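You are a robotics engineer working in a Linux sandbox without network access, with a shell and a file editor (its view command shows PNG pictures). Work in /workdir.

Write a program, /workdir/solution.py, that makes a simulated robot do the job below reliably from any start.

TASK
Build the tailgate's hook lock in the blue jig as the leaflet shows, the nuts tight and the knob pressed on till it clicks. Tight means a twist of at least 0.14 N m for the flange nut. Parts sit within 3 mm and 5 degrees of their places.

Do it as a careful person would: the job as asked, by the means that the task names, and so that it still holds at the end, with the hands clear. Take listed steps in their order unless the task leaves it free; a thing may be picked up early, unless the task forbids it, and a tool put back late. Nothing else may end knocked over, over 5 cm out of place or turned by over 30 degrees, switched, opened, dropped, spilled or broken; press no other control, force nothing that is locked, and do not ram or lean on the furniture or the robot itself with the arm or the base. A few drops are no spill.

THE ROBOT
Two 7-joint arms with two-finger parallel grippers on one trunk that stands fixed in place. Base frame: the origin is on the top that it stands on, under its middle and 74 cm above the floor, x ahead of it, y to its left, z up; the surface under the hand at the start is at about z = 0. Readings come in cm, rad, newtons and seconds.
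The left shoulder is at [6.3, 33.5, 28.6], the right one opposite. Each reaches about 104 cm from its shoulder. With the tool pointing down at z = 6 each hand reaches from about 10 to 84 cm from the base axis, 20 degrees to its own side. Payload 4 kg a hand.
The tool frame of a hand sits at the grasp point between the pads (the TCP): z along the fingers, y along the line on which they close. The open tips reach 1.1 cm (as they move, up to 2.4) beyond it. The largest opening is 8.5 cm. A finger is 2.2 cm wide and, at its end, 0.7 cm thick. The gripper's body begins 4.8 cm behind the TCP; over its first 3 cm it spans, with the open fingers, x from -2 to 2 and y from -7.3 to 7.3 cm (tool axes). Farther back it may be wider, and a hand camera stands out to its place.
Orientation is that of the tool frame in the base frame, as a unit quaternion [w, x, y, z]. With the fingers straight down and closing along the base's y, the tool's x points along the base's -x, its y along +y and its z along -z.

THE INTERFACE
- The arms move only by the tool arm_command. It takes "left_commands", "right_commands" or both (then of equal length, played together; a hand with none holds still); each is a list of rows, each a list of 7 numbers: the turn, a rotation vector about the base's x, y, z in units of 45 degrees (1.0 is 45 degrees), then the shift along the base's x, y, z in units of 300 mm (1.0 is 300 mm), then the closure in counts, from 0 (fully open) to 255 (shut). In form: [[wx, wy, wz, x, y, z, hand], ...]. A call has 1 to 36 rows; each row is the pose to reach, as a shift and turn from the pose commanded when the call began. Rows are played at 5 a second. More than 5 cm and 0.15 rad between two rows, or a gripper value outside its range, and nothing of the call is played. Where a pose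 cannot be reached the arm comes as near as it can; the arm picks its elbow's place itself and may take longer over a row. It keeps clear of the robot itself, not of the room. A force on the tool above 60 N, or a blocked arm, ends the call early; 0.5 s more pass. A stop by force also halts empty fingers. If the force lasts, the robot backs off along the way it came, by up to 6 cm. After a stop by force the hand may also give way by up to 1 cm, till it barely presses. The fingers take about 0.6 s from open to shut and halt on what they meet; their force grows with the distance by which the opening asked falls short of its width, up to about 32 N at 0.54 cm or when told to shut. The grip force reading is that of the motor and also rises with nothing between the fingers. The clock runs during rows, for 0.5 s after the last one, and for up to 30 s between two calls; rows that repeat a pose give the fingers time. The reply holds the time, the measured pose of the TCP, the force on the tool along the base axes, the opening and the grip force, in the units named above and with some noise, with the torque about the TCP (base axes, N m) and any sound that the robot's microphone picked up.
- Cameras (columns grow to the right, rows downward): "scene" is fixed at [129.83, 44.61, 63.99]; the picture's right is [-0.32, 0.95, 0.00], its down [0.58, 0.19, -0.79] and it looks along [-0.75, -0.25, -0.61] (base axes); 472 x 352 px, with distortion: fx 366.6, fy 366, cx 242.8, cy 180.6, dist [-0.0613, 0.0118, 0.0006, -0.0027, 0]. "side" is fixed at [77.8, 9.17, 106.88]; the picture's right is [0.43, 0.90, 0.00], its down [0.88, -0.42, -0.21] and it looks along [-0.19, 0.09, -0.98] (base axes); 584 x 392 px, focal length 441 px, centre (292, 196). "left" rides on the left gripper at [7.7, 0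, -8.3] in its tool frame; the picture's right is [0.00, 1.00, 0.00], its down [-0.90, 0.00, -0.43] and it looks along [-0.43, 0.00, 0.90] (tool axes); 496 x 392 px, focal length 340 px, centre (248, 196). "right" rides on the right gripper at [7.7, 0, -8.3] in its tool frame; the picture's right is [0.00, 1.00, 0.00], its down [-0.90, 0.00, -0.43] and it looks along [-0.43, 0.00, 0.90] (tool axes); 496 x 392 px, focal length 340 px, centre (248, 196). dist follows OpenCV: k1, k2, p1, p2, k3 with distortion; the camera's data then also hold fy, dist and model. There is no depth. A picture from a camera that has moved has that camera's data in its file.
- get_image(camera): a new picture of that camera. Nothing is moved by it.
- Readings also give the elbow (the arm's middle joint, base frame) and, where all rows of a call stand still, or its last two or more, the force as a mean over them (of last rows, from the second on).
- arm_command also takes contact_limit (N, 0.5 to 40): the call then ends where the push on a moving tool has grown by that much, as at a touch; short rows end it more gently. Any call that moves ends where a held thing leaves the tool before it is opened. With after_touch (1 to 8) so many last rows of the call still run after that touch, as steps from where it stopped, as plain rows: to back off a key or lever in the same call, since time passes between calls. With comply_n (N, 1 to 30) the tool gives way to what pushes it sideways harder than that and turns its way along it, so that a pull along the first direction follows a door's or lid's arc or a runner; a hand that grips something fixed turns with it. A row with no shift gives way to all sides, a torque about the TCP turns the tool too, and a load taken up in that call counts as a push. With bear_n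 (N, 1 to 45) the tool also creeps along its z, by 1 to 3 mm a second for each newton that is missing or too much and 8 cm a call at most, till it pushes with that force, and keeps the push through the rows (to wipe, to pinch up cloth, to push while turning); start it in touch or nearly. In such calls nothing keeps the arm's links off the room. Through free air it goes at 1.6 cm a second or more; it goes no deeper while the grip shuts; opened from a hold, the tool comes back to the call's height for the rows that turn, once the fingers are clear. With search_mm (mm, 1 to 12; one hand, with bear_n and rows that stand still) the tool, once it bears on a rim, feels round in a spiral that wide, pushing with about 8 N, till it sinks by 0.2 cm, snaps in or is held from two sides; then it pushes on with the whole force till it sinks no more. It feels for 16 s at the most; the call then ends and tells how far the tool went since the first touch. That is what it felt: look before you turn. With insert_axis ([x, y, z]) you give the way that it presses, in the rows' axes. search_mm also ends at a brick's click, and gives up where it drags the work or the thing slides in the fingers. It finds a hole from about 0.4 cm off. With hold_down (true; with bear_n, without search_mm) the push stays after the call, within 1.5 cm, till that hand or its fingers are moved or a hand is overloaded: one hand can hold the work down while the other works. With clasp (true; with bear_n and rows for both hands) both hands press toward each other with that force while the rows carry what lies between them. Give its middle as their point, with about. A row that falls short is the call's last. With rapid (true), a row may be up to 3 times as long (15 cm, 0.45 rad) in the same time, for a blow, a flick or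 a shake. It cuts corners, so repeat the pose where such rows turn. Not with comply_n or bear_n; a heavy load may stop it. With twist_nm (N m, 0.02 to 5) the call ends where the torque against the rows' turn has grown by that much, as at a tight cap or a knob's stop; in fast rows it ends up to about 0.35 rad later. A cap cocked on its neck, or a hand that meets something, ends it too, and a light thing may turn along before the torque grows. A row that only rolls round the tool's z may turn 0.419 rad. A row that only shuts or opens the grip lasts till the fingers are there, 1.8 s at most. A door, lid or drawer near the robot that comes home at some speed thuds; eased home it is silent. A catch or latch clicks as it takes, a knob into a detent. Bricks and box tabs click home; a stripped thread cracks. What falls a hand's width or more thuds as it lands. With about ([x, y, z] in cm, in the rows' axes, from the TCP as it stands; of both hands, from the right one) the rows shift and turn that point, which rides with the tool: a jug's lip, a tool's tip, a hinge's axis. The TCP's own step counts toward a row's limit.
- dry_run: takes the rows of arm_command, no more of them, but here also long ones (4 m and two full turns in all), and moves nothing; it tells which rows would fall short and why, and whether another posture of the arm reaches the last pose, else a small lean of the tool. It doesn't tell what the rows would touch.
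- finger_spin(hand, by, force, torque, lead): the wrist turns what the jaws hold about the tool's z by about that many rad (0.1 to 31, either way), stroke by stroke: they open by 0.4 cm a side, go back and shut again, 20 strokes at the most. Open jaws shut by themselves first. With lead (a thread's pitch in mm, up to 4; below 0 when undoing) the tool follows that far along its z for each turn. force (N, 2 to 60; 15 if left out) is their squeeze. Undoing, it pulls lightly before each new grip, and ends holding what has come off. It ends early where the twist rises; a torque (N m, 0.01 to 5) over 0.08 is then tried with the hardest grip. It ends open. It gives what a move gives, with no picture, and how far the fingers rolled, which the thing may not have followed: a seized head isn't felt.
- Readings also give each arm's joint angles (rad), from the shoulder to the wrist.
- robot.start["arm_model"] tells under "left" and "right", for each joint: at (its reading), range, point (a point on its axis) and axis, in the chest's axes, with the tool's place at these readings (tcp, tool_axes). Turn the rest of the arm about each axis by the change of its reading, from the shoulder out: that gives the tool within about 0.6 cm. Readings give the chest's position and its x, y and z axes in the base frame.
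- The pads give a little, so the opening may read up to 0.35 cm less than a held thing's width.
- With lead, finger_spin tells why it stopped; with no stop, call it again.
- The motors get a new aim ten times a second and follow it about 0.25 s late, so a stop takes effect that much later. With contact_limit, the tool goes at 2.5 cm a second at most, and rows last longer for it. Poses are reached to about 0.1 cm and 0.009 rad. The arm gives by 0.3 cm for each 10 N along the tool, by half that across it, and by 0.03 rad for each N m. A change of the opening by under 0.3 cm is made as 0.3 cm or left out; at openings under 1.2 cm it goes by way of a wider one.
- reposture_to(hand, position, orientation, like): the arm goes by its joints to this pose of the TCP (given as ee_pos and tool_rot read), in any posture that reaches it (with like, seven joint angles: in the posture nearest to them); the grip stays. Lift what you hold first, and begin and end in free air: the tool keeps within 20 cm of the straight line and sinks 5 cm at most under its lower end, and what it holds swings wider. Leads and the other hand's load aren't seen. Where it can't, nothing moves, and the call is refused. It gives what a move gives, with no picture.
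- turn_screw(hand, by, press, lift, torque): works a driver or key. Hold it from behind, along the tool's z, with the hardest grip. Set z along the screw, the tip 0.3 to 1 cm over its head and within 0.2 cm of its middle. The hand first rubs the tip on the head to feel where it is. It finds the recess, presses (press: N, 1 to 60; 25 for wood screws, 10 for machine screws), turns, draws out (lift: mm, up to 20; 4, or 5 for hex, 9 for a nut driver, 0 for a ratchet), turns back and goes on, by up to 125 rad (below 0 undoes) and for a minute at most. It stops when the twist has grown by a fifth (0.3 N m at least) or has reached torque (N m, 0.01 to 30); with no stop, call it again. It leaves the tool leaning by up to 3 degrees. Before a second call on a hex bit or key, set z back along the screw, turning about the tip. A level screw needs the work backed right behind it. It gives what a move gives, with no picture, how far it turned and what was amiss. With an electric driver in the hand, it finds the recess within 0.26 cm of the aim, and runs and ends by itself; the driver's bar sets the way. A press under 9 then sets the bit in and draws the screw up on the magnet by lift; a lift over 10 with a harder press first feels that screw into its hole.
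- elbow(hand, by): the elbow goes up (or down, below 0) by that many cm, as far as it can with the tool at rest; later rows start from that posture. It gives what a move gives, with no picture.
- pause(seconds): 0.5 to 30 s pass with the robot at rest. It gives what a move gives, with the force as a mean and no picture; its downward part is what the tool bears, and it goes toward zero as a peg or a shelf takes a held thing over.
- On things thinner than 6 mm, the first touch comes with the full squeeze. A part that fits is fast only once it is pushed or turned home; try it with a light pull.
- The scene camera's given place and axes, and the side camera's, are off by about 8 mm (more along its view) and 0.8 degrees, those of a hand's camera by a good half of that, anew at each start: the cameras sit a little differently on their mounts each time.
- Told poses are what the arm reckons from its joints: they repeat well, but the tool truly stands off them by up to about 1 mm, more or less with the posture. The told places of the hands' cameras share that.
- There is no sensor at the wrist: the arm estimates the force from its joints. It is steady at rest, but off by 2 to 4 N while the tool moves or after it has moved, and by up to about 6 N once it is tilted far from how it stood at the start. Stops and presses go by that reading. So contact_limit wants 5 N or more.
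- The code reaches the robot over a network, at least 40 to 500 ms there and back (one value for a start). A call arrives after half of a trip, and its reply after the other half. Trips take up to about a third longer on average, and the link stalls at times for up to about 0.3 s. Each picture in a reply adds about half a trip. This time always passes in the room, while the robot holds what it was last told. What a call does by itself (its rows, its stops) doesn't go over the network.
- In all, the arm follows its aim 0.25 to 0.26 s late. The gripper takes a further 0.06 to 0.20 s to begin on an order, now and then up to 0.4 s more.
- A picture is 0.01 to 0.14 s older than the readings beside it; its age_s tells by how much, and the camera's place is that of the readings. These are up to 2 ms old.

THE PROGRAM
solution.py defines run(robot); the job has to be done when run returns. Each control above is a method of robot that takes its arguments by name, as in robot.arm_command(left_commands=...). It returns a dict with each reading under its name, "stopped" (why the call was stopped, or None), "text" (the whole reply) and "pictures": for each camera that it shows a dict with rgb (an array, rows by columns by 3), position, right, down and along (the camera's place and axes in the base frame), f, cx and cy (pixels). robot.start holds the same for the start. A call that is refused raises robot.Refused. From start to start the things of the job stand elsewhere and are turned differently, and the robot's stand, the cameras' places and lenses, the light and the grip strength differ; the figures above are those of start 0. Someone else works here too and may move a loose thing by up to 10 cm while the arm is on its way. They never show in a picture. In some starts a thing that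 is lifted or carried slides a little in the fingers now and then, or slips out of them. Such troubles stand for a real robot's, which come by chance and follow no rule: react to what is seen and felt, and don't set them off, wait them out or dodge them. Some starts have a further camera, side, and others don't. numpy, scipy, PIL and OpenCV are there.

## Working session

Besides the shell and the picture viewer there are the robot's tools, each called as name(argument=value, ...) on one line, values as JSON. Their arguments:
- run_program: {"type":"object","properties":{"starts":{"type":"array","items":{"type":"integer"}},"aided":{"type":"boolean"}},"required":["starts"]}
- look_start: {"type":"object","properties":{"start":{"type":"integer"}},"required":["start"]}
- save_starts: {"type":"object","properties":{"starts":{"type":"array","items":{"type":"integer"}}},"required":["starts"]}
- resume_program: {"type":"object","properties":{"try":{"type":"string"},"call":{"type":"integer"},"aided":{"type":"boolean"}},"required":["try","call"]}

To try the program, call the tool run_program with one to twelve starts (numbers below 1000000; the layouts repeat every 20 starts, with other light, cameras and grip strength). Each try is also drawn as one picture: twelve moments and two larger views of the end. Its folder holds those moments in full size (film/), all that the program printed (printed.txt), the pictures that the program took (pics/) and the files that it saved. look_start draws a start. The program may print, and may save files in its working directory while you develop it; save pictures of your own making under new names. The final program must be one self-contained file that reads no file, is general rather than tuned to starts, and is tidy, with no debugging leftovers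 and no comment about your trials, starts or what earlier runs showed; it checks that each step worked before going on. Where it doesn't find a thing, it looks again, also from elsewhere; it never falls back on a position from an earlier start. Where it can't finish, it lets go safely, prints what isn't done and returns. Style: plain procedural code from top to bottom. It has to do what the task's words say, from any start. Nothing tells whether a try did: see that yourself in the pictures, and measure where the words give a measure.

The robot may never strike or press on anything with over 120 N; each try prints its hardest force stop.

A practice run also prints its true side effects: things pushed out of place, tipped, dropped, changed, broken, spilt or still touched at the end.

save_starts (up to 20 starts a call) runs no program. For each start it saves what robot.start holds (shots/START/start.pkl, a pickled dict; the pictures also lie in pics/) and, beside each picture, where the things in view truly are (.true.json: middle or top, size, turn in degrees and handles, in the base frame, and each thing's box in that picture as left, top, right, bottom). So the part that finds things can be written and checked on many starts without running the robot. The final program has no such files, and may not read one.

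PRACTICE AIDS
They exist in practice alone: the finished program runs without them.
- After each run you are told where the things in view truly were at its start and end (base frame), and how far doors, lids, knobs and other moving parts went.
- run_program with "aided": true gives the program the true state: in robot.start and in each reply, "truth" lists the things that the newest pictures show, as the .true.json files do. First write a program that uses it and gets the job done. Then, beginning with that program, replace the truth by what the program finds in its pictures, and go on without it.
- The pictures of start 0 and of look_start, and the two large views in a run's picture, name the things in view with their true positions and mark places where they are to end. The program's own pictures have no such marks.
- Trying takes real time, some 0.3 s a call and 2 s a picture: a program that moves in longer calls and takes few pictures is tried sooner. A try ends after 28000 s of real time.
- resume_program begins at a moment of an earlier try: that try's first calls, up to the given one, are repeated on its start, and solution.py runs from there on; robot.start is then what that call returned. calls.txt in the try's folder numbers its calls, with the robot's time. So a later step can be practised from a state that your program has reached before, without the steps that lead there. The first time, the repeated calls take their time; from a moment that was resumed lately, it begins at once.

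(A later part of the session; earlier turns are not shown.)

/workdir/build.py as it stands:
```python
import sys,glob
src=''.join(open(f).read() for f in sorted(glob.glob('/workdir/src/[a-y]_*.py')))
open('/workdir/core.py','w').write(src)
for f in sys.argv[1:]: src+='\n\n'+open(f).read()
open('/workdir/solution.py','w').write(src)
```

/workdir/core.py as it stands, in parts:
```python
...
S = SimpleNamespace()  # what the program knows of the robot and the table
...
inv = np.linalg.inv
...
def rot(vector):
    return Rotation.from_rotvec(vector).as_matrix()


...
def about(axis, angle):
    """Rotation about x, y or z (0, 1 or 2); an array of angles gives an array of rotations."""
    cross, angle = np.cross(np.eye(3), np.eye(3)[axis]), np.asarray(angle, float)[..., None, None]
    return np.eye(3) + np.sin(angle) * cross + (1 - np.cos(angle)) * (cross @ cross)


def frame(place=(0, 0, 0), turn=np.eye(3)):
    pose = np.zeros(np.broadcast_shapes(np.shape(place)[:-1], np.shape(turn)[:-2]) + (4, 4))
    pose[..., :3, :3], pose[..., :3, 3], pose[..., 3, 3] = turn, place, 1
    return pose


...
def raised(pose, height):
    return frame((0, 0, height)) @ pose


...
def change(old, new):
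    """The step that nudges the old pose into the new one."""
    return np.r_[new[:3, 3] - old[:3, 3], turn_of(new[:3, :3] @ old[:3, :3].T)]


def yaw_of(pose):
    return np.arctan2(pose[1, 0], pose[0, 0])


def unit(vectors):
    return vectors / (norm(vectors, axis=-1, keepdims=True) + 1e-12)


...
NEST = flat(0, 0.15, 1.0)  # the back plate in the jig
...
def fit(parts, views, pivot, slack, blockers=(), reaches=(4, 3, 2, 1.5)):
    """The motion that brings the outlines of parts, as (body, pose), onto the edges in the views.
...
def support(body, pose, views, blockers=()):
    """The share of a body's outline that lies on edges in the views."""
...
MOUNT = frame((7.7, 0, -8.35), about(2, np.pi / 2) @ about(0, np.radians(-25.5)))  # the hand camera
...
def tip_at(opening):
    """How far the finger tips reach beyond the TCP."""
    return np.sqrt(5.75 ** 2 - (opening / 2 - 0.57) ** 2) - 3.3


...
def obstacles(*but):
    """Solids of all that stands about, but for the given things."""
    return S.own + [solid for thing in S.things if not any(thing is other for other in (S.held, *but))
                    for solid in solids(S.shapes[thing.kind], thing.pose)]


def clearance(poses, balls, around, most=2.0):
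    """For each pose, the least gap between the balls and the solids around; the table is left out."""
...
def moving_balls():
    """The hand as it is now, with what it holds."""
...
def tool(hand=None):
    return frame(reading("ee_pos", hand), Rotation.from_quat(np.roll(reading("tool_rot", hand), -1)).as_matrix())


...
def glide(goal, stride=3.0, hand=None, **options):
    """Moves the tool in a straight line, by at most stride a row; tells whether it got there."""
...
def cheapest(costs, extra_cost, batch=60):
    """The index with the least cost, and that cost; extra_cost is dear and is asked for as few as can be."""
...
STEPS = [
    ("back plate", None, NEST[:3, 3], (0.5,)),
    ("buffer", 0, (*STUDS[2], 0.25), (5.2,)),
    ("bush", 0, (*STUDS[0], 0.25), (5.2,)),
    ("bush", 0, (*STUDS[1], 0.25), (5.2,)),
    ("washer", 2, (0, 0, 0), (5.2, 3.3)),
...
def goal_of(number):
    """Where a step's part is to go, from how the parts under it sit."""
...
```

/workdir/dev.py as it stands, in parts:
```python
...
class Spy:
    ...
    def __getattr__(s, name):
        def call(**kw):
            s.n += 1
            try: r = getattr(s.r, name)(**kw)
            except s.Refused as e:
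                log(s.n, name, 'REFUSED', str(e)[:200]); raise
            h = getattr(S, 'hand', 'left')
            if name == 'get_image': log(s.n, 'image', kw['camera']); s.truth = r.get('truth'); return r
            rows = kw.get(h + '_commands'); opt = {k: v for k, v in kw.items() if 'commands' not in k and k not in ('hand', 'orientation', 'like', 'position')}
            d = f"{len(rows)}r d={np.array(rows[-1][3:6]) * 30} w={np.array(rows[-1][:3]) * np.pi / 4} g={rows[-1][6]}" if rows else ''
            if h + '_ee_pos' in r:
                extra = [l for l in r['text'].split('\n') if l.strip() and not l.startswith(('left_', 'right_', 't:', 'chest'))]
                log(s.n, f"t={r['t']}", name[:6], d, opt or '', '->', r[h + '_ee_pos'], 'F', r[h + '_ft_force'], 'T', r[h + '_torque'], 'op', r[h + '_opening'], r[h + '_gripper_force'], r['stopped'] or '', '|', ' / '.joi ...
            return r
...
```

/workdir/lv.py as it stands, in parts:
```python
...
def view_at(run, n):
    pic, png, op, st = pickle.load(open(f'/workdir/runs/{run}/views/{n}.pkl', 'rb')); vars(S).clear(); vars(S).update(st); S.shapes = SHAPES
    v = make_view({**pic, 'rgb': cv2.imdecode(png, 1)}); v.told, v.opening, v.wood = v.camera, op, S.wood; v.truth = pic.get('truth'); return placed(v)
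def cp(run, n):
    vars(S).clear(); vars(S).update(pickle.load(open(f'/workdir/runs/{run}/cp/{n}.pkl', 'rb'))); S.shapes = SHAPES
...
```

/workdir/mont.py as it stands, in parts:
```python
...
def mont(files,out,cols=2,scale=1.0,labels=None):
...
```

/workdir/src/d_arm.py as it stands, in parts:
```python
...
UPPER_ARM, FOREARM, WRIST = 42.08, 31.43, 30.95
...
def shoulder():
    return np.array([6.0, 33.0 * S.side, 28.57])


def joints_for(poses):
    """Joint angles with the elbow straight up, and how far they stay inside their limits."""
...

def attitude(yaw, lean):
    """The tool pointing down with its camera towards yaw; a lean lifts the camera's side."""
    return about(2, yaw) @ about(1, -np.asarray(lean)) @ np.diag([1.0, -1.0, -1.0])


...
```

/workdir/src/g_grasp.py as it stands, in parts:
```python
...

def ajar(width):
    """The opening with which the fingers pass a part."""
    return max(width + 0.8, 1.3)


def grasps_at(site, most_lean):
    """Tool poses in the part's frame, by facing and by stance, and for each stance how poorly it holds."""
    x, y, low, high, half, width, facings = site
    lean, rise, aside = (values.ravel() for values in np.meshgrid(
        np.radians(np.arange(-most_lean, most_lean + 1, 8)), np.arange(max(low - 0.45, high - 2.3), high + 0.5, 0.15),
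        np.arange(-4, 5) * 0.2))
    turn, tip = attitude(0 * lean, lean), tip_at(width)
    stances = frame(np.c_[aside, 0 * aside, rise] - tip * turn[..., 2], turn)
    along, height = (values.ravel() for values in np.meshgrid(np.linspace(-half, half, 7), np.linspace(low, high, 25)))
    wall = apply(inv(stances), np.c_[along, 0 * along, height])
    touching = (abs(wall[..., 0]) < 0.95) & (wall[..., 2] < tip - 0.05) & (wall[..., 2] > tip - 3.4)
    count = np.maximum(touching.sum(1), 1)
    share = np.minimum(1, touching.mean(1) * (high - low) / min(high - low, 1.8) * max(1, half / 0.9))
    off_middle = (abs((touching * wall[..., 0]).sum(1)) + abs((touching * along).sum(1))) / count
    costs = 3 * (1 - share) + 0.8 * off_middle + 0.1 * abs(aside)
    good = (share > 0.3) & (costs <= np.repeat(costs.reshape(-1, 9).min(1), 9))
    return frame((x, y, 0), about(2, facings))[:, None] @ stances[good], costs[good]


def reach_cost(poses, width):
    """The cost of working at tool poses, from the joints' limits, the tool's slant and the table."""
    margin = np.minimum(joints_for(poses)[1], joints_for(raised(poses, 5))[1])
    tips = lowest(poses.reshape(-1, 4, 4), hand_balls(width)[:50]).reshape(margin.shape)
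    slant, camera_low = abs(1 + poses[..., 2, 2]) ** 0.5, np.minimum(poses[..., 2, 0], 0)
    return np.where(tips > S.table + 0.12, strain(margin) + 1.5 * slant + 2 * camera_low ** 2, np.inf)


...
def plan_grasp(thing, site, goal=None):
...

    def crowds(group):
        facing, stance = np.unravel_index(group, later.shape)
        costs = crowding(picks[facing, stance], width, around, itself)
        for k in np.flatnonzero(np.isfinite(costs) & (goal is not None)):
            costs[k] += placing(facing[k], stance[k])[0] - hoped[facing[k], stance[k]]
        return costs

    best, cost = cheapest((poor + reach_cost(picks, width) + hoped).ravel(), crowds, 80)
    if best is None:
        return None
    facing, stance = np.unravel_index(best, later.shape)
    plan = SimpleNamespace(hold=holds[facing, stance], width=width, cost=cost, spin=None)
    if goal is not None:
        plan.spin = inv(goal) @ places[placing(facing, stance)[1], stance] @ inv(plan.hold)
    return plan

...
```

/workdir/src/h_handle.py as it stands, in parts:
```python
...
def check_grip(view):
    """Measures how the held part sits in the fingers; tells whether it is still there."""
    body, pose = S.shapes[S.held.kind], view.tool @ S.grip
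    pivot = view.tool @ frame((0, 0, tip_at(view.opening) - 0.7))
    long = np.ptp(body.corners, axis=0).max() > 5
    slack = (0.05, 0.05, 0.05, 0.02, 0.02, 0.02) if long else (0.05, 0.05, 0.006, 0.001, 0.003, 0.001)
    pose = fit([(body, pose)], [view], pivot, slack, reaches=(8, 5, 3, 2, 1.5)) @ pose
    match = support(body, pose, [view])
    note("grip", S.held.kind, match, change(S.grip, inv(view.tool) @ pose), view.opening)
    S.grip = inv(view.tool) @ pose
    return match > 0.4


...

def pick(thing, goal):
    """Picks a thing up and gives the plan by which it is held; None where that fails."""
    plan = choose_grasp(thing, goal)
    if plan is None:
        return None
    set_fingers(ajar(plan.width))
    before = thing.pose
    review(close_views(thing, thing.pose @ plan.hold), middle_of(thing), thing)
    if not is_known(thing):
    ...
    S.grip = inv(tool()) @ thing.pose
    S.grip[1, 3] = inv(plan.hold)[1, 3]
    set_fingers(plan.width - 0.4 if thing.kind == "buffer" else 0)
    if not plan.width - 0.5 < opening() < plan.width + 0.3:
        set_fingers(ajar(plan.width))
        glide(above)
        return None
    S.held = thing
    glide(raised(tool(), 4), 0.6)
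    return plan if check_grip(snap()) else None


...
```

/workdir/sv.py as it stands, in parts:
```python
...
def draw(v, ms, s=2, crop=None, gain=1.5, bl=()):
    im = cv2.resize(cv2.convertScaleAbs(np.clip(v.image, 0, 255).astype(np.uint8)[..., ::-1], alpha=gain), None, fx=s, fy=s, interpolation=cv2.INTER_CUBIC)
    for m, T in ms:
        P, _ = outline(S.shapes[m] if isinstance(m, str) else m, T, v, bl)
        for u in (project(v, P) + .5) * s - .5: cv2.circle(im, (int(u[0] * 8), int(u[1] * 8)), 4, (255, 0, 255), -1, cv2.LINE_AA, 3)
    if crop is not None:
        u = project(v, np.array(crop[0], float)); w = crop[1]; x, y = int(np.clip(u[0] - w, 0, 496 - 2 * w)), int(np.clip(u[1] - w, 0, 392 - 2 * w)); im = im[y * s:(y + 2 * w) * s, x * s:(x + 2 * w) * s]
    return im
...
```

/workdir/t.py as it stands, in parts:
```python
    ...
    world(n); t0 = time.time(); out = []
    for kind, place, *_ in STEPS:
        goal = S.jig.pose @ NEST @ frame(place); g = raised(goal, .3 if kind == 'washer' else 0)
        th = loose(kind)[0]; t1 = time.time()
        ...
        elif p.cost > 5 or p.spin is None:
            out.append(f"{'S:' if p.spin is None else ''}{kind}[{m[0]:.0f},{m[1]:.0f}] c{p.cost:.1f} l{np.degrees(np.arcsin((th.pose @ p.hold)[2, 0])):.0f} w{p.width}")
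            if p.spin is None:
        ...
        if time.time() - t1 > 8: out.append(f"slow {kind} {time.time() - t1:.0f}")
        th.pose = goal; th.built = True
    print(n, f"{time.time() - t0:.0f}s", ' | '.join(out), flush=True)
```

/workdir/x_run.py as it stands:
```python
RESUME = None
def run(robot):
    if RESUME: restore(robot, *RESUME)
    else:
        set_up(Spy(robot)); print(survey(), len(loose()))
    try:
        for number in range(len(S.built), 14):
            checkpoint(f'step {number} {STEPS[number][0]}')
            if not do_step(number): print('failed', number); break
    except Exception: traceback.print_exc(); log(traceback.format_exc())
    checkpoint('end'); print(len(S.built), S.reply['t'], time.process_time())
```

resume_program(try="010_start6", call=45, aided=true)

```text
start 6: the program ran to its end; ended at 140 s after 30 calls; force stops 0; side effects: hl back is still touched; picture: runs/014_start6/film.png
truly, at the start (base frame, cm): back plate middle [91.1, -1.7, 2.8], turned 71.0 degrees; lock hook middle [81.0, 28.3, 0.5], turned 168.0 degrees; lock lever middle [75.5, 13.5, 1.4], turned -21.0 degrees; link bar middle [60.7, 28.5, 0.4], turned 63.0 degrees; pivot bush middle [36.0, 23.5, 1.7], turned 37.0 degrees; thrust washer middle [51.1, 31.0, 1.4], turned 174.0 degrees; spacer collar middle [18.2, 25.3, 0.9], turned 16.0 degrees; link pin middle [27.5, 33.0, 3.9], turned 180.0 degrees; pivot bush middle [28.1, 17.3, 1.7], turned -103.0 degrees; thrust washer middle [45.4, 31.3, 1.4], turned -180.0 degrees; spacer collar middle [6.8, 20.5, 0.9], turned -25.0 degrees; link pin middle [22.0, 33.0, 3.9], turned -180.0 degrees; rubber buffer middle [69.7, 35.3, 1.7], turned -134.0 degrees; cover plate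 middle [20.2, -5.7, 1.2], turned 72.0 degrees; safety pin middle [33.7, 13.3, 1.3], turned -79.0 degrees; flange nut middle [50.8, 26.3, 0.7], turned -29.0 degrees
truly, at the end (base frame, cm): back plate middle [97.1, -4.2, 3.0], turned 69.0 degrees; lock hook middle [81.0, 28.3, 0.5], turned 168.0 degrees; lock lever middle [75.5, 13.5, 1.4], turned -21.0 degrees; link bar middle [60.7, 28.5, 0.4], turned 63.0 degrees; pivot bush middle [36.0, 23.5, 1.7], turned 37.0 degrees; thrust washer middle [51.1, 31.0, 1.4], turned 174.0 degrees; spacer collar middle [18.2, 25.3, 0.9], turned 16.0 degrees; link pin middle [27.5, 33.0, 3.9], turned 180.0 degrees; pivot bush middle [28.1, 17.3, 1.7], turned -103.0 degrees; thrust washer middle [45.4, 31.3, 1.4], turned -180.0 degrees; spacer collar middle [6.8, 20.5, 0.9], turned -25.0 degrees; link pin middle [22.0, 33.0, 3.9], turned -180.0 degrees; rubber buffer middle [69.7, 35.3, 1.7], turned -134.0 degrees; cover plate middle [20.2, -5.7, 1.2], turned 72.0 degrees; safety pin middle [33.7, 13.3, 1.3], turned -79.0 degrees; flange nut middle [50.8, 26.3, 0.7], turned -29.0 degrees
[90.758 -2.527  0.163] M 32.388839551244615 lean 64.00093623548051 [0.    4.402 5.074] 0.06150416136134519
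0 M=32.3 True dz=1.46 [ 0.44   1.218  0.028  1.225 -0.166 -0.419  0.084] [ 0.438  1.189  0.028  1.236 -0.166 -0.393  0.084] [ 0.  -2.3 -1.6]
(np.float64(0.9078581953769201), array([-0.063, -0.02 ,  0.038, -0.007, -0.044, -0.01 ]))
out 0 M=31.1 True dz=3.05 [ 0.436  1.143  0.019  1.372 -0.154 -0.487  0.079] [ 0.442  1.084  0.026  1.388 -0.162 -0.442  0.086] [-0.9  0.  -1.5]
out 1 M=31.7 True dz=2.93 [ 0.436  1.164  0.021  1.306 -0.157 -0.443  0.079] [ 0.44   1.108  0.028  1.321 -0.164 -0.403  0.084] [-0.4  0.5 -1.3]
out 2 M=32.2 True dz=3.03 [ 0.44   1.187  0.03   1.237 -0.166 -0.393  0.082] [ 0.443  1.129  0.037  1.255 -0.175 -0.351  0.086] [-0.1 -1.2 -2.3]
out 3 M=32.9 True dz=3.00 [ 0.447  1.213  0.047  1.161 -0.18  -0.342  0.087] [ 0.45   1.157  0.056  1.178 -0.187 -0.302  0.091] [ 0.1 -0.2 -0.5]
out 4 M=33.4 True dz=2.99 [ 0.445  1.241  0.051  1.087 -0.185 -0.295  0.086] [ 0.45   1.187  0.063  1.1   -0.194 -0.255  0.089] [-0.9 -2.  -2.5]
out 5 M=34.0 False dz=-0.30 [ 0.449  1.272  0.066  1.005 -0.195 -0.248  0.087] [ 0.456  1.251  0.082  1.023 -0.206 -0.199  0.089] [-1.  -1.3 -0.2]
out 6 M=34.6 False dz=0.22 [ 0.456  1.318  0.087  0.918 -0.211 -0.202  0.086] [ 0.459  1.293  0.099  0.935 -0.215 -0.159  0.086] [-0.3 -0.1 -1.2]
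out 7 M=35.2 False dz=-0.01 [ 0.463  1.353  0.122  0.822 -0.232 -0.133  0.08 ] [ 0.466  1.332  0.127  0.843 -0.229 -0.099  0.08 ] [-0.1  0.3 -0.4]
(np.float64(0.9438026244601896), array([-0.075, -0.026,  0.058, -0.028, -0.016,  0.003]))
```

```bash
cd /workdir && python - <<'EOF'
import re
def sub(f, a, b):
    s = open(f).read(); assert a in s, (f, a); open(f, 'w').write(s.replace(a, b))
sub('src/d_arm.py', '''def attitude(yaw, lean):''', '''def shoulder_load(poses, weight):
    """The moment in N m that the shoulder bears with a weight in N in the hand; it lifts about 33.5."""
    joints = joints_for(poses)[0]
    outward = unit((poses[..., :3, 3] - WRIST * poses[..., :3, 2] - shoulder()) * (1, 1, 0))
    upper, fore = np.sin(joints[..., 1]), np.sin(joints[..., 1] + joints[..., 3])
    hand = (poses[..., :3, 2] * outward).sum(-1)
    return 20.1 * upper + 9.5 * fore + 3.04 * hand + weight * (UPPER_ARM * upper + FOREARM * fore + WRIST * hand) / 100


def attitude(yaw, lean):''')
sub('src/g_grasp.py', 'np.arange(max(low - 0.45, high - 2.3), high + 0.5, 0.15)', 'np.arange(max(low - 0.45, high - 3.2), high + 0.5, 0.15)')
sub('src/g_grasp.py', 'touching.mean(1) * (high - low) / min(high - low, 1.8) * max(1, half / 0.9))', 'touching.mean(1) / 0.85 * max(1, half / 0.9))')
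sub('src/g_grasp.py', '''def ajar(width):''', '''WEIGHTS = {"back plate": 5.3, "cover plate": 2.6, "hook": 2.4, "lever": 2.2}  # N


def ajar(width):''')
sub('src/g_grasp.py', '''    best, cost = cheapest((poor + reach_cost(picks, width) + hoped).ravel(), crowds, 80)''', '''    heavy = np.maximum(0, shoulder_load(picks, WEIGHTS.get(thing.kind, 0.5)) - 31.8) ** 2
    best, cost = cheapest((poor + reach_cost(picks, width) + 2 * heavy + hoped).ravel(), crowds, 80)''')
EOF
python build.py && (timeout 280 python t.py 0 2 4 5 6 7 8 > o1.txt & timeout 280 python t.py 9 10 11 14 15 18 12 > o2.txt; wait); cat o1.txt o2.txt
```

```text
0 76s S:back plate[82,-2] c7.1 l48 w0.98 NOSPOT | slow back plate 16 | S:link bar[70,22] c5.5 l0 w2.02 NOSPOT | S:collar[40,36] c5.0 l0 w2.5 NOSPOT | slow collar 22 | S:nut[34,29] c5.0 l0 w1.7 NOSPOT | S:nut[30,24] c5.4 l-8 w1.7 NOSPOT | slow nut 9 | S:nut[57,26] c5.0 l0 w1.7 NOSPOT
2 90s S:back plate[85,2] c7.6 l64 w0.98 NOSPOT | slow back plate 30 | S:lever[92,33] c8.7 l40 w1 ->71,30 c0.4 | S:link bar[61,31] c5.5 l0 w2.02 NOSPOT | S:collar[24,-0] c5.1 l0 w2.5 NOSPOT | slow collar 25 | collar[5,7] c7.1 l64 w2.5 | S:nut[47,4] c5.0 l0 w1.7 NOSPOT | S:nut[34,1] c5.0 l0 w1.7 NOSPOT | S:nut[34,26] c5.0 l0 w1.7 NOSPOT
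4 75s S:back plate[96,7] c24.5 l64 w0.98 NOSPOT | slow back plate 35 | S:lever[84,32] c7.7 l16 w1 ->50,3 c0.4 | S:link bar[69,0] c5.6 l0 w2.02 NOSPOT | S:collar[43,32] c5.1 l0 w2.5 NOSPOT | slow collar 21 | collar[15,35] c5.7 l-32 w2.5 | S:nut[9,12] c6.0 l-16 w1.7 NOSPOT | S:nut[11,24] c7.0 l-32 w1.7 NOSPOT | S:nut[11,19] c6.6 l-24 w1.7 NOSPOT
9 76s S:back plate[89,14] c8.6 l56 w0.98 NOSPOT | slow back plate 27 | lever[94,32] c5.4 l32 w2 | S:link bar[63,35] c5.5 l0 w2.02 NOSPOT | S:collar[40,4] c5.5 l8 w2.5 NOSPOT | slow collar 18 | collar[12,23] c5.1 l-32 w2.5 | S:nut[0,23] c7.2 l-32 w1.7 NOSPOT | S:nut[39,29] c5.0 l0 w1.7 NOSPOT | S:nut[47,5] c5.3 l8 w1.7 NOSPOT
10 87s S:back plate[85,7] c6.8 l56 w0.98 NOSPOT | slow back plate 33 | S:lever[90,26] c8.3 l24 w1 ->53,3 c0.5 | S:link bar[60,28] c5.5 l0 w2.02 NOSPOT | S:collar[-0,24] c6.9 l-32 w2.5 NOSPOT | slow collar 24 | S:nut[45,4] c5.8 l16 w1.7 NOSPOT | S:nut[25,21] c5.4 l-8 w1.7 NOSPOT | S:nut[34,2] c5.0 l0 w1.7 NOSPOT
11 107s S:back plate[88,5] c6.6 l48 w0.98 NOSPOT | slow back plate 46 | S:lever[86,28] c8.3 l24 w1 ->53,3 c0.4 | S:link bar[63,30] c5.5 l0 w2.02 NOSPOT | S:collar[16,25] c6.9 l-32 w2.5 NOSPOT | slow collar 26 | S:nut[36,24] c5.0 l0 w1.7 NOSPOT | S:nut[45,29] c5.0 l0 w1.7 NOSPOT | S:nut[46,3] c5.3 l8 w1.7 NOSPOT | safety pin[5,20] c6.8 l-17 w2.2
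```

```bash
cd /workdir && python - <<'EOF'
s = open('t.py').read()
s = s.replace("""    for kind, place, *_ in STEPS:
        goal = S.jig.pose @ NEST @ frame(place); g""", """    S.built = []
    for k, (kind, *_) in enumerate(STEPS):
        goal = goal_of(k); g""").replace("th.pose = goal; th.built = True", "th.pose = goal; th.built = True; S.built.append(th)")
s = s.replace("""w{p.width}")""", """w{p.width}" + (f" M{shoulder_load(th.pose @ p.hold, 5.3):.1f}" if k == 0 else ''))""")
open('t.py', 'w').write(s)
EOF
(timeout 500 python t.py 0 2 4 5 6 7 8 > o1.txt & timeout 500 python t.py 9 10 11 14 15 18 12 > o2.txt; wait); cat o1.txt o2.txt
```

```text
0 18s S:hook[89,17] c8.2 l32 w1.96 ->71,33 c2.6 | slow hook 9
2 23s S:lever[92,33] c8.7 l40 w1 ->71,30 c0.5 | slow lever 9 | collar[5,7] c5.9 l64 w2.5 | S:safety pin[27,18] c5.3 l-7 w2.2 ->32,3 c2.0
4 28s S:back plate[96,7] c24.5 l64 w0.98 M34.7 ->71,30 c0.0 | slow back plate 16 | S:lever[84,32] c7.7 l16 w1 ->50,3 c0.4 | S:nut[9,12] c6.0 l-16 w1.7 ->29,0 c0.0 | S:nut[11,24] c7.0 l-32 w1.7 ->29,0 c0.0 | S:nut[11,19] c6.6 l-24 w1.7 ->29,0 c0.0
5 17s S:lever[90,30] c8.5 l32 w1 ->65,30 c0.9 | S:nut[20,21] c6.0 l-16 w1.7 ->32,3 c0.0 | S:nut[19,27] c6.5 l-24 w1.7 ->32,3 c0.0
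6 19s S:back plate[91,-2] c8.0 l64 w0.98 M32.4 ->38,0 c0.0 | slow back plate 14
7 18s S:back plate[90,3] c13.4 l64 w0.98 M33.5 ->71,6 c0.3 | slow back plate 11 | S:nut[6,13] c7.1 l-32 w1.7 ->32,3 c0.0 | S:nut[8,25] c7.4 l-40 w1.7 ->32,3 c0.0
8 11s S:nut[7,13] c6.7 l-24 w1.7 ->29,6 c0.0 | S:nut[27,23] c5.4 l-8 w1.7 ->59,27 c0.0
9 8s lever[94,32] c5.8 l32 w2 | S:nut[0,23] c7.2 l-32 w1.7 ->29,0 c0.0
10 16s S:lever[90,26] c8.3 l24 w1 ->53,3 c0.5 | S:nut[25,21] c5.4 l-8 w1.7 ->41,3 c0.0
11 18s S:lever[86,28] c8.3 l24 w1 ->53,3 c0.5 | slow lever 9 | safety pin[5,20] c6.8 l-17 w2.2
14 9s S:nut[24,26] c5.7 l-16 w1.7 ->35,3 c0.0
15 24s S:lever[91,24] c8.5 l32 w1 ->62,30 c0.5 | slow lever 8 | collar[9,1] c5.1 l40 w2.5 | S:nut[19,19] c6.0 l-16 w1.7 ->29,0 c0.0 | S:safety pin[31,28] c7.5 l5 w2.2 ->32,3 c2.1
18 9s S:nut[6,26] c9.8 l-40 w1.95 ->29,6 c0.0
12 11s hook[23,-28] c5.2 l-16 w1.96
```

```bash
cd /workdir && python - <<'EOF'
def sub(f, a, b):
    s = open(f).read(); assert a in s, (f, a); open(f, 'w').write(s.replace(a, b))
sub('src/g_grasp.py', '''0.5)) - 31.8) ** 2
    best, cost = cheapest((poor + reach_cost(picks, width) + 2 * heavy + hoped)''', '''0.5)) - 32.3)
    best, cost = cheapest((poor + reach_cost(picks, width) + 1.5 * heavy + hoped)''')
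sub('src/h_handle.py', '''    pose = fit([(body, pose)], [view], pivot, slack, reaches=(8, 5, 3, 2, 1.5)) @ pose
    match = support(body, pose, [view])
''', '''    fits = []
    for tilt, slide in [(0, 0), (0, 0.3), (0, 0.7)] + [(tilt, 0) for tilt in (-0.1, 0.1, -0.2, 0.2, -0.35, 0.35)]:
        start = raised(pivot @ frame(turn=about(1, tilt)) @ inv(pivot) @ pose, -slide)
        wide = np.maximum(slack, (0.1, 0, 0.1, 0, 0.05, 0)) if fits else slack
        start = fit([(body, start)], [view], pivot, wide, reaches=(8, 5, 3, 2, 1.5)) @ start
        fits.append((support(body, start, [view]) - 0.05 * bool(fits), start))
        if fits[0][0] > 0.85:
            break
    match, pose = max(fits, key=lambda entry: entry[0])
''')
sub('src/h_handle.py', '''def pick(thing, goal):''', '''def draw_in(distance):
    """Slides the held part over the table towards the shoulder, by the freest way."""
    start, inward = tool(), unit((shoulder() - tool()[:3, 3]) * (1, 1, 0))
    ends = [frame(about(2, aside) @ inward * distance / np.cos(aside)) @ start for aside in (0, -0.3, 0.3, -0.6, 0.6, -0.9, 0.9)]
    gaps = [clearance(np.linspace(start, end, 6)[1:], moving_balls(), obstacles(), 0.7).min() for end in ends]
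    return glide(ends[np.argmax(gaps)], 0.5, contact_limit=15)


def lift_off():
    """Lifts the held part off the table; a load too heavy for the stretched arm is drawn nearer first."""
    for _ in range(6):
        start = tool()
        if shoulder_load(start, WEIGHTS.get(S.held.kind, 0.5)) < 33.1:
            if glide(raised(start, 4), 0.6) or "blocked" not in S.reply["stopped"]:
                return
            glide(start, 0.4, contact_limit=10)
        draw_in(2)


def pick(thing, goal):''')
sub('src/h_handle.py', '''    glide(raised(tool(), 4), 0.6)
    return plan''', '''    lift_off()
    return plan''')
s = open('x_run.py').read().replace("RESUME = None", "RESUME = ('010_start12', 46)"); open('x_run.py', 'w').write(s)
s = open('dev.py').read().replace("if l.strip() and not l.startswith(('left_', 'right_', 't:', 'chest'))]", "if l.strip() and not l.startswith(('left_', 'right_', 't:', 'chest', 'left joints', 'right joints', 'stop'))]").replace("r['stopped'] or ''", "(r['stopped'] or '')[:200].replace('the commanded pose', 'cmd')"); open('dev.py', 'w').write(s)
EOF
python build.py dev.py x_run.py
```

```text
(no output)
```

resume_program(try="010_start12", call=46, aided=true)

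```text
start 12: the program ran to its end; ended at 108 s after 22 calls; force stops 0; side effects: hl back is still touched; picture: runs/015_start12/film.png
truly, at the start (base frame, cm): back plate middle [14.2, 0.6, 2.8], turned -62.0 degrees; lock hook middle [22.8, -28.0, 0.5], turned 33.0 degrees; lock lever middle [31.6, -7.0, 1.4], turned 60.0 degrees; link bar middle [37.8, -31.1, 0.4], turned 81.0 degrees; pivot bush middle [53.5, -26.1, 1.7], turned -173.0 degrees; thrust washer middle [49.0, -31.5, 1.4], turned 0.0 degrees; spacer collar middle [98.9, -7.8, 0.9], turned -48.0 degrees; link pin middle [72.5, -33.0, 3.9], turned 0.0 degrees; pivot bush middle [76.8, -28.0, 1.7], turned -122.0 degrees; thrust washer middle [54.8, -31.0, 1.4], turned 1.0 degrees; spacer collar middle [79.8, -23.5, 0.9], turned 58.0 degrees; link pin middle [78.0, -33.0, 3.9], turned 0.0 degrees; rubber buffer middle [60.9, -1.3, 1.7], turned 156.0 degrees; cover plate middle [85.5, -8.3, 1.2], turned -118.0 degrees; safety pin middle [65.2, -30.2, 0.8], turned -153.0 degrees; flange nut middle [70.8, -10.3, 0.7], turned 91.0 degrees
truly, at the end (base frame, cm): back plate middle [50.8, -15.9, 4.1], turned 0.0 degrees; lock hook middle [22.8, -28.0, 0.5], turned 33.0 degrees; lock lever middle [31.6, -7.0, 1.4], turned 60.0 degrees; link bar middle [37.8, -31.1, 0.4], turned 81.0 degrees; pivot bush middle [53.5, -26.1, 1.7], turned -173.0 degrees; thrust washer middle [49.0, -31.5, 1.4], turned 0.0 degrees; spacer collar middle [98.9, -7.8, 0.9], turned -48.0 degrees; link pin middle [72.5, -33.0, 3.9], turned 0.0 degrees; pivot bush middle [76.8, -28.0, 1.7], turned -122.0 degrees; thrust washer middle [54.8, -31.0, 1.4], turned 1.0 degrees; spacer collar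 middle [79.8, -23.5, 0.9], turned 58.0 degrees; link pin middle [78.0, -33.0, 3.9], turned 0.0 degrees; rubber buffer middle [60.9, -1.3, 1.7], turned 156.0 degrees; cover plate middle [85.5, -8.3, 1.2], turned -118.0 degrees; safety pin middle [65.2, -30.2, 0.8], turned -153.0 degrees; flange nut middle [70.8, -10.3, 0.7], turned 91.0 degrees
failed 0
0 108.3 3.029003676
```

```bash
cd /workdir && cut -c1-380 runs/015_start12/log.txt; python lv.py 015_start12 -4
```

```text
CHECKPOINT 46 step 0 back plate
47 t=74.4 arm_co 2r d=[0. 0. 0.] w=[0. 0. 0.] g=201  -> [16.27, -25.17, 20.9] F [0.7, 0.4, -0.6] T [-0.07, 0.03, -0.03] op 1.81 0.0  | 
48 t=78.7 repost   -> [17.89, -0.42, 16.18] F [0.3, -0.3, -1.8] T [0.13, -0.01, 0.15] op 1.81 0.0  | 
49 image right
50 t=80.2 arm_co 3r d=[-3.321  6.164  0.064] w=[0.005 0.003 0.   ] g=201  -> [14.54, 5.78, 16.27] F [-0.7, -1.0, -0.5] T [0.22, -0.24, 0.11] op 1.81 0.2  | 
51 image right
   # review back plate 0.952 [13.943  1.476  0.207] True
   # plan back plate 0.0 True [16.233  2.707  4.556] -0.001
52 t=82.4 arm_co 3r d=[ 1.693 -3.073 -7.334] w=[-0.002 -0.     0.   ] g=201  -> [16.29, 2.63, 8.93] F [-0.2, 0.4, -0.7] T [-0.04, 0.06, 0.04] op 1.81 0.0  | 
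53 t=83.3 arm_co 1r d=[-0.057  0.077  0.006] w=[-0.005 -0.003  0.002] g=201  -> [16.22, 2.77, 8.92] F [0.7, -0.3, -1.6] T [0.04, 0.01, 0.09] op 1.81 0.1  | 
54 t=84.2 arm_co 1r d=[ 0.013 -0.063  0.016] w=[0.004 0.001 0.   ] g=201  -> [16.17, 2.67, 8.94] F [0.2, 0.6, -1.2] T [-0.04, -0.05, 0.04] op 1.81 0.1  | 
55 t=85.0 arm_co 1r d=[ 0.063  0.037 -0.004] w=[0.002 0.001 0.   ] g=201  -> [16.31, 2.74, 8.96] F [0.6, -0.6, -1.0] T [0.17, 0.03, -0.04] op 1.81 0.2  | 
56 t=88.0 arm_co 12r d=[-0.077 -0.033 -4.404] w=[0.002 0.001 0.   ] g=201 {'contact_limit': 9} -> [16.27, 2.7, 4.56] F [0.3, -0.4, -1.3] T [0.13, -0.02, 0.15] op 1.81 0.1  | 
57 t=89.5 arm_co 2r d=[0. 0. 0.] w=[0. 0. 0.] g=254  -> [16.27, 2.73, 4.58] F [0.0, -0.3, -0.7] T [0.16, -0.01, 0.21] op 0.97 36.8  | 
58 t=91.5 arm_co 7r d=[0. 0. 4.] w=[0. 0. 0.] g=254  -> [16.23, 2.73, 8.6] F [0.8, -0.4, -5.9] T [0.25, -0.01, 0.11] op 0.97 36.7  | 
59 image right
   # grip back plate 0.659 [-0.007  0.     0.08   0.011 -0.017  0.001] 0.97
60 t=95.5 repost   -> [42.01, -24.04, 23.99] F [0.5, 0.1, -5.4] T [0.09, -0.02, 0.09] op 0.97 37.0  | 
61 t=100.4 repost   -> [49.76, -12.9, 10.9] F [0.5, -0.8, -5.5] T [0.17, 0.01, 0.07] op 0.97 36.8  | 
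62 image right
   # grip back plate 0.743 [ 0.141 -0.015  0.174  0.001  0.057  0.014] 0.97
   # lock [ 0.284 -0.116 -0.004 -0.    -0.     0.002]
63 t=101.8 arm_co 2r d=[ 0.265 -0.007 -3.956] w=[-0.055 -0.     0.017] g=254  -> [50.03, -12.96, 6.91] F [0.3, -0.3, -6.3] T [0.29, 0.05, 0.09] op 0.97 36.7  | 
64 image right
   # grip back plate 0.754 [ 0.     0.     0.023 -0.     0.004  0.   ] 0.97
   # lock [ 0.001  0.001  0.012 -0.    -0.    -0.   ]
65 t=103.2 arm_co 1r d=[-0.003  0.072  0.06 ] w=[-0.007  0.003 -0.001] g=254  -> [50.07, -12.85, 6.98] F [-0.2, -0.6, -6.2] T [0.25, -0.02, 0.12] op 0.97 36.7  | 
66 t=104.0 arm_co 1r d=[-0.043 -0.038 -0.01 ] w=[-0.004 -0.003 -0.001] g=254  -> [49.99, -12.89, 6.91] F [-0.2, -1.5, -6.2] T [0.37, -0.02, 0.1] op 0.97 36.4  | 
67 t=105.0 arm_co 1r d=[0.037 0.002 0.06 ] w=[ 0.005 -0.001 -0.001] g=254  -> [50.02, -12.92, 7.01] F [0.3, -0.7, -5.2] T [0.26, 0.0, 0.07] op 0.97 36.3  | 
68 t=108.3 arm_co 14r d=[ 0.007  0.032 -1.34 ] w=[ 0.005 -0.001 -0.001] g=254 {'contact_limit': 6} -> [50.02, -12.88, 6.08] F [0.0, 0.0, -4.9] T [0.2, -0.11, 0.03] op 0.97 36.9 stopped in row 13 (right hand): the force on the tool changed by as much as was asked; cmd now lies on the row's line, as far along as the tool got | 
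   # left 0.398 [ 0.   0.  -4.9] stopped in row 13 (right hand): the force on the tool changed by as much as was asked; the commanded pose now lies on the row's line, as far along as the tool got
CHECKPOINT 68 end
```

View /workdir/v/a.png

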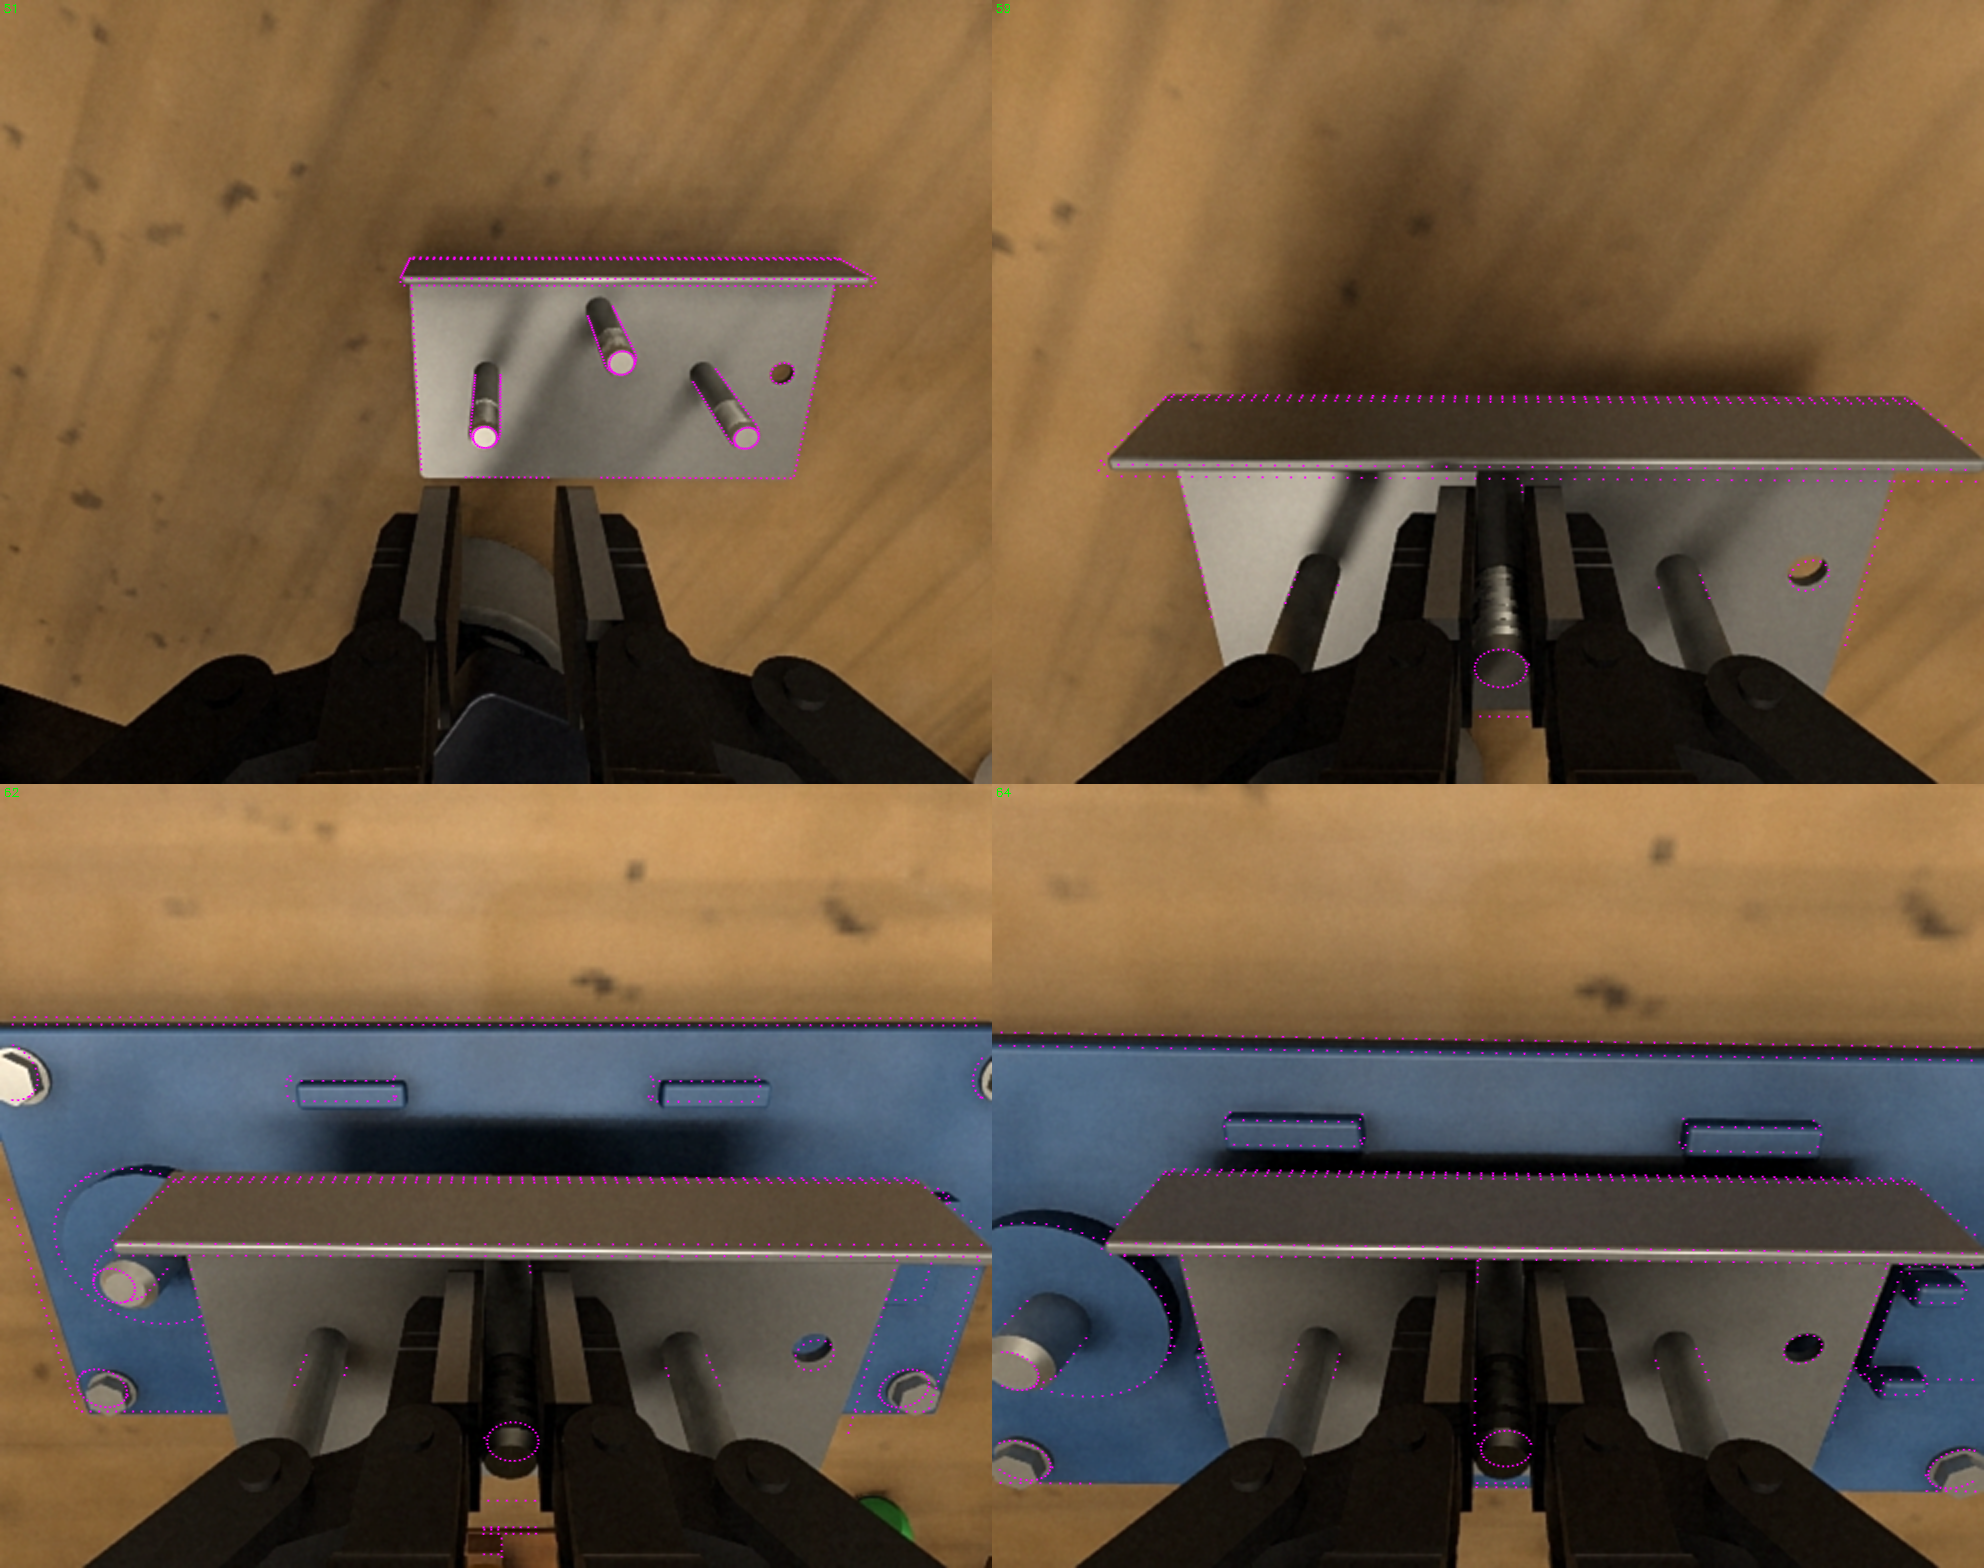

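```bash
cd /workdir && cat > e.py <<'EOF'
exec(open('/workdir/lv.py').read())
cp('010_start12', 46); print(S.jig.pose[:3, 3], yaw_of(S.jig.pose), change(MOUNT, S.mount))
v = view_at('015_start12', 59); g0 = S.grip
out = []
for n in (59, 62, 64):
    v = view_at('015_start12', n); body = S.shapes['back plate']; pose = v.tool @ g0; pivot = v.tool @ frame((0, 0, tip_at(v.opening) - 1.5)); best = []
    for a in np.arange(-.2, .21, .04):
        p = pivot @ frame(turn=rot([0, a, 0])) @ inv(pivot) @ pose
        p = fit([(body, p)], [v], pivot, (.1, .05, .1, .02, .05, .02), reaches=(8, 5, 3, 2, 1.5)) @ p; m = support(body, p, [v]); best.append((m, p))
        print(n, f'{a:.2f} {m:.2f}', change(np.eye(4), inv(pivot) @ p @ inv(pose) @ pivot))
    m, p = max(best, key=lambda x: x[0]); out.append(draw(v, [('back plate', p)], 2, None, 1.3))
mont(out[:2], 'v/a.png', 2)
EOF
python e.py; grep -h -A8 '"blue jig\|jig' shots/12/pics/000_scene.true.json | head -20
```

```text
[ 49.79  -15.618   0.145] -0.003341338630898467 [ 0.342 -0.185 -0.237  0.004  0.007  0.001]
59 -0.20 0.36 [ 0.005 -0.     0.143  0.003 -0.123 -0.005]
59 -0.16 0.38 [ 0.018 -0.     0.132  0.001 -0.119 -0.007]
59 -0.12 0.69 [ 0.051  0.04   0.122  0.011 -0.016  0.001]
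59 -0.08 0.69 [ 0.05   0.036  0.125  0.01  -0.016  0.001]
59 -0.04 0.69 [ 0.05   0.04   0.122  0.011 -0.016  0.001]
59 0.00 0.66 [ 0.054  0.023  0.109  0.008 -0.011  0.001]
59 0.04 0.64 [ 0.048  0.016  0.102  0.006 -0.007  0.002]
59 0.08 0.64 [ 0.048  0.015  0.105  0.006 -0.007  0.002]
59 0.12 0.64 [0.04  0.013 0.083 0.005 0.001 0.003]
59 0.16 0.57 [ 0.018  0.012  0.039  0.008  0.012 -0.003]
59 0.20 0.65 [-0.032  0.007  0.023  0.005  0.024  0.   ]
62 -0.20 0.38 [-0.08  -0.009  0.142 -0.02  -0.228 -0.001]
62 -0.16 0.36 [-0.152  0.004  0.266 -0.009 -0.181  0.004]
62 -0.12 0.72 [-0.006  0.04   0.152  0.01   0.041  0.013]
62 -0.08 0.74 [-0.014 -0.012  0.168  0.004  0.042  0.01 ]
62 -0.04 0.71 [-0.005  0.022  0.15   0.007  0.043  0.012]
62 0.00 0.73 [-0.005  0.061  0.151  0.012  0.041  0.014]
62 0.04 0.72 [-0.005  0.062  0.151  0.012  0.042  0.014]
62 0.08 0.60 [-0.025  0.042  0.081  0.01   0.063  0.013]
62 0.12 0.60 [-0.024  0.046  0.079  0.01   0.063  0.013]
62 0.16 0.58 [-0.026  0.024  0.084  0.007  0.064  0.012]
62 0.20 0.62 [-0.099  0.012  0.031  0.006  0.088  0.011]
64 -0.20 0.40 [-0.127  0.027  0.218 -0.001 -0.189  0.008]
64 -0.16 0.40 [-0.07  -0.008  0.126 -0.007 -0.148  0.004]
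64 -0.12 0.66 [ 0.136 -0.012 -0.098 -0.015  0.029 -0.001]
64 -0.08 0.75 [-0.023 -0.03   0.179  0.001  0.043  0.008]
64 -0.04 0.76 [-0.013  0.064  0.158  0.012  0.043  0.015]
64 0.00 0.75 [-0.014  0.063  0.159  0.012  0.043  0.015]
64 0.04 0.75 [-0.013  0.061  0.158  0.012  0.043  0.015]
64 0.08 0.65 [-0.031  0.023  0.084  0.007  0.065  0.012]
64 0.12 0.65 [-0.031  0.023  0.083  0.007  0.065  0.012]
64 0.16 0.66 [-0.031  0.023  0.083  0.007  0.065  0.012]
64 0.20 0.65 [-0.03   0.021  0.081  0.007  0.065  0.012]
```

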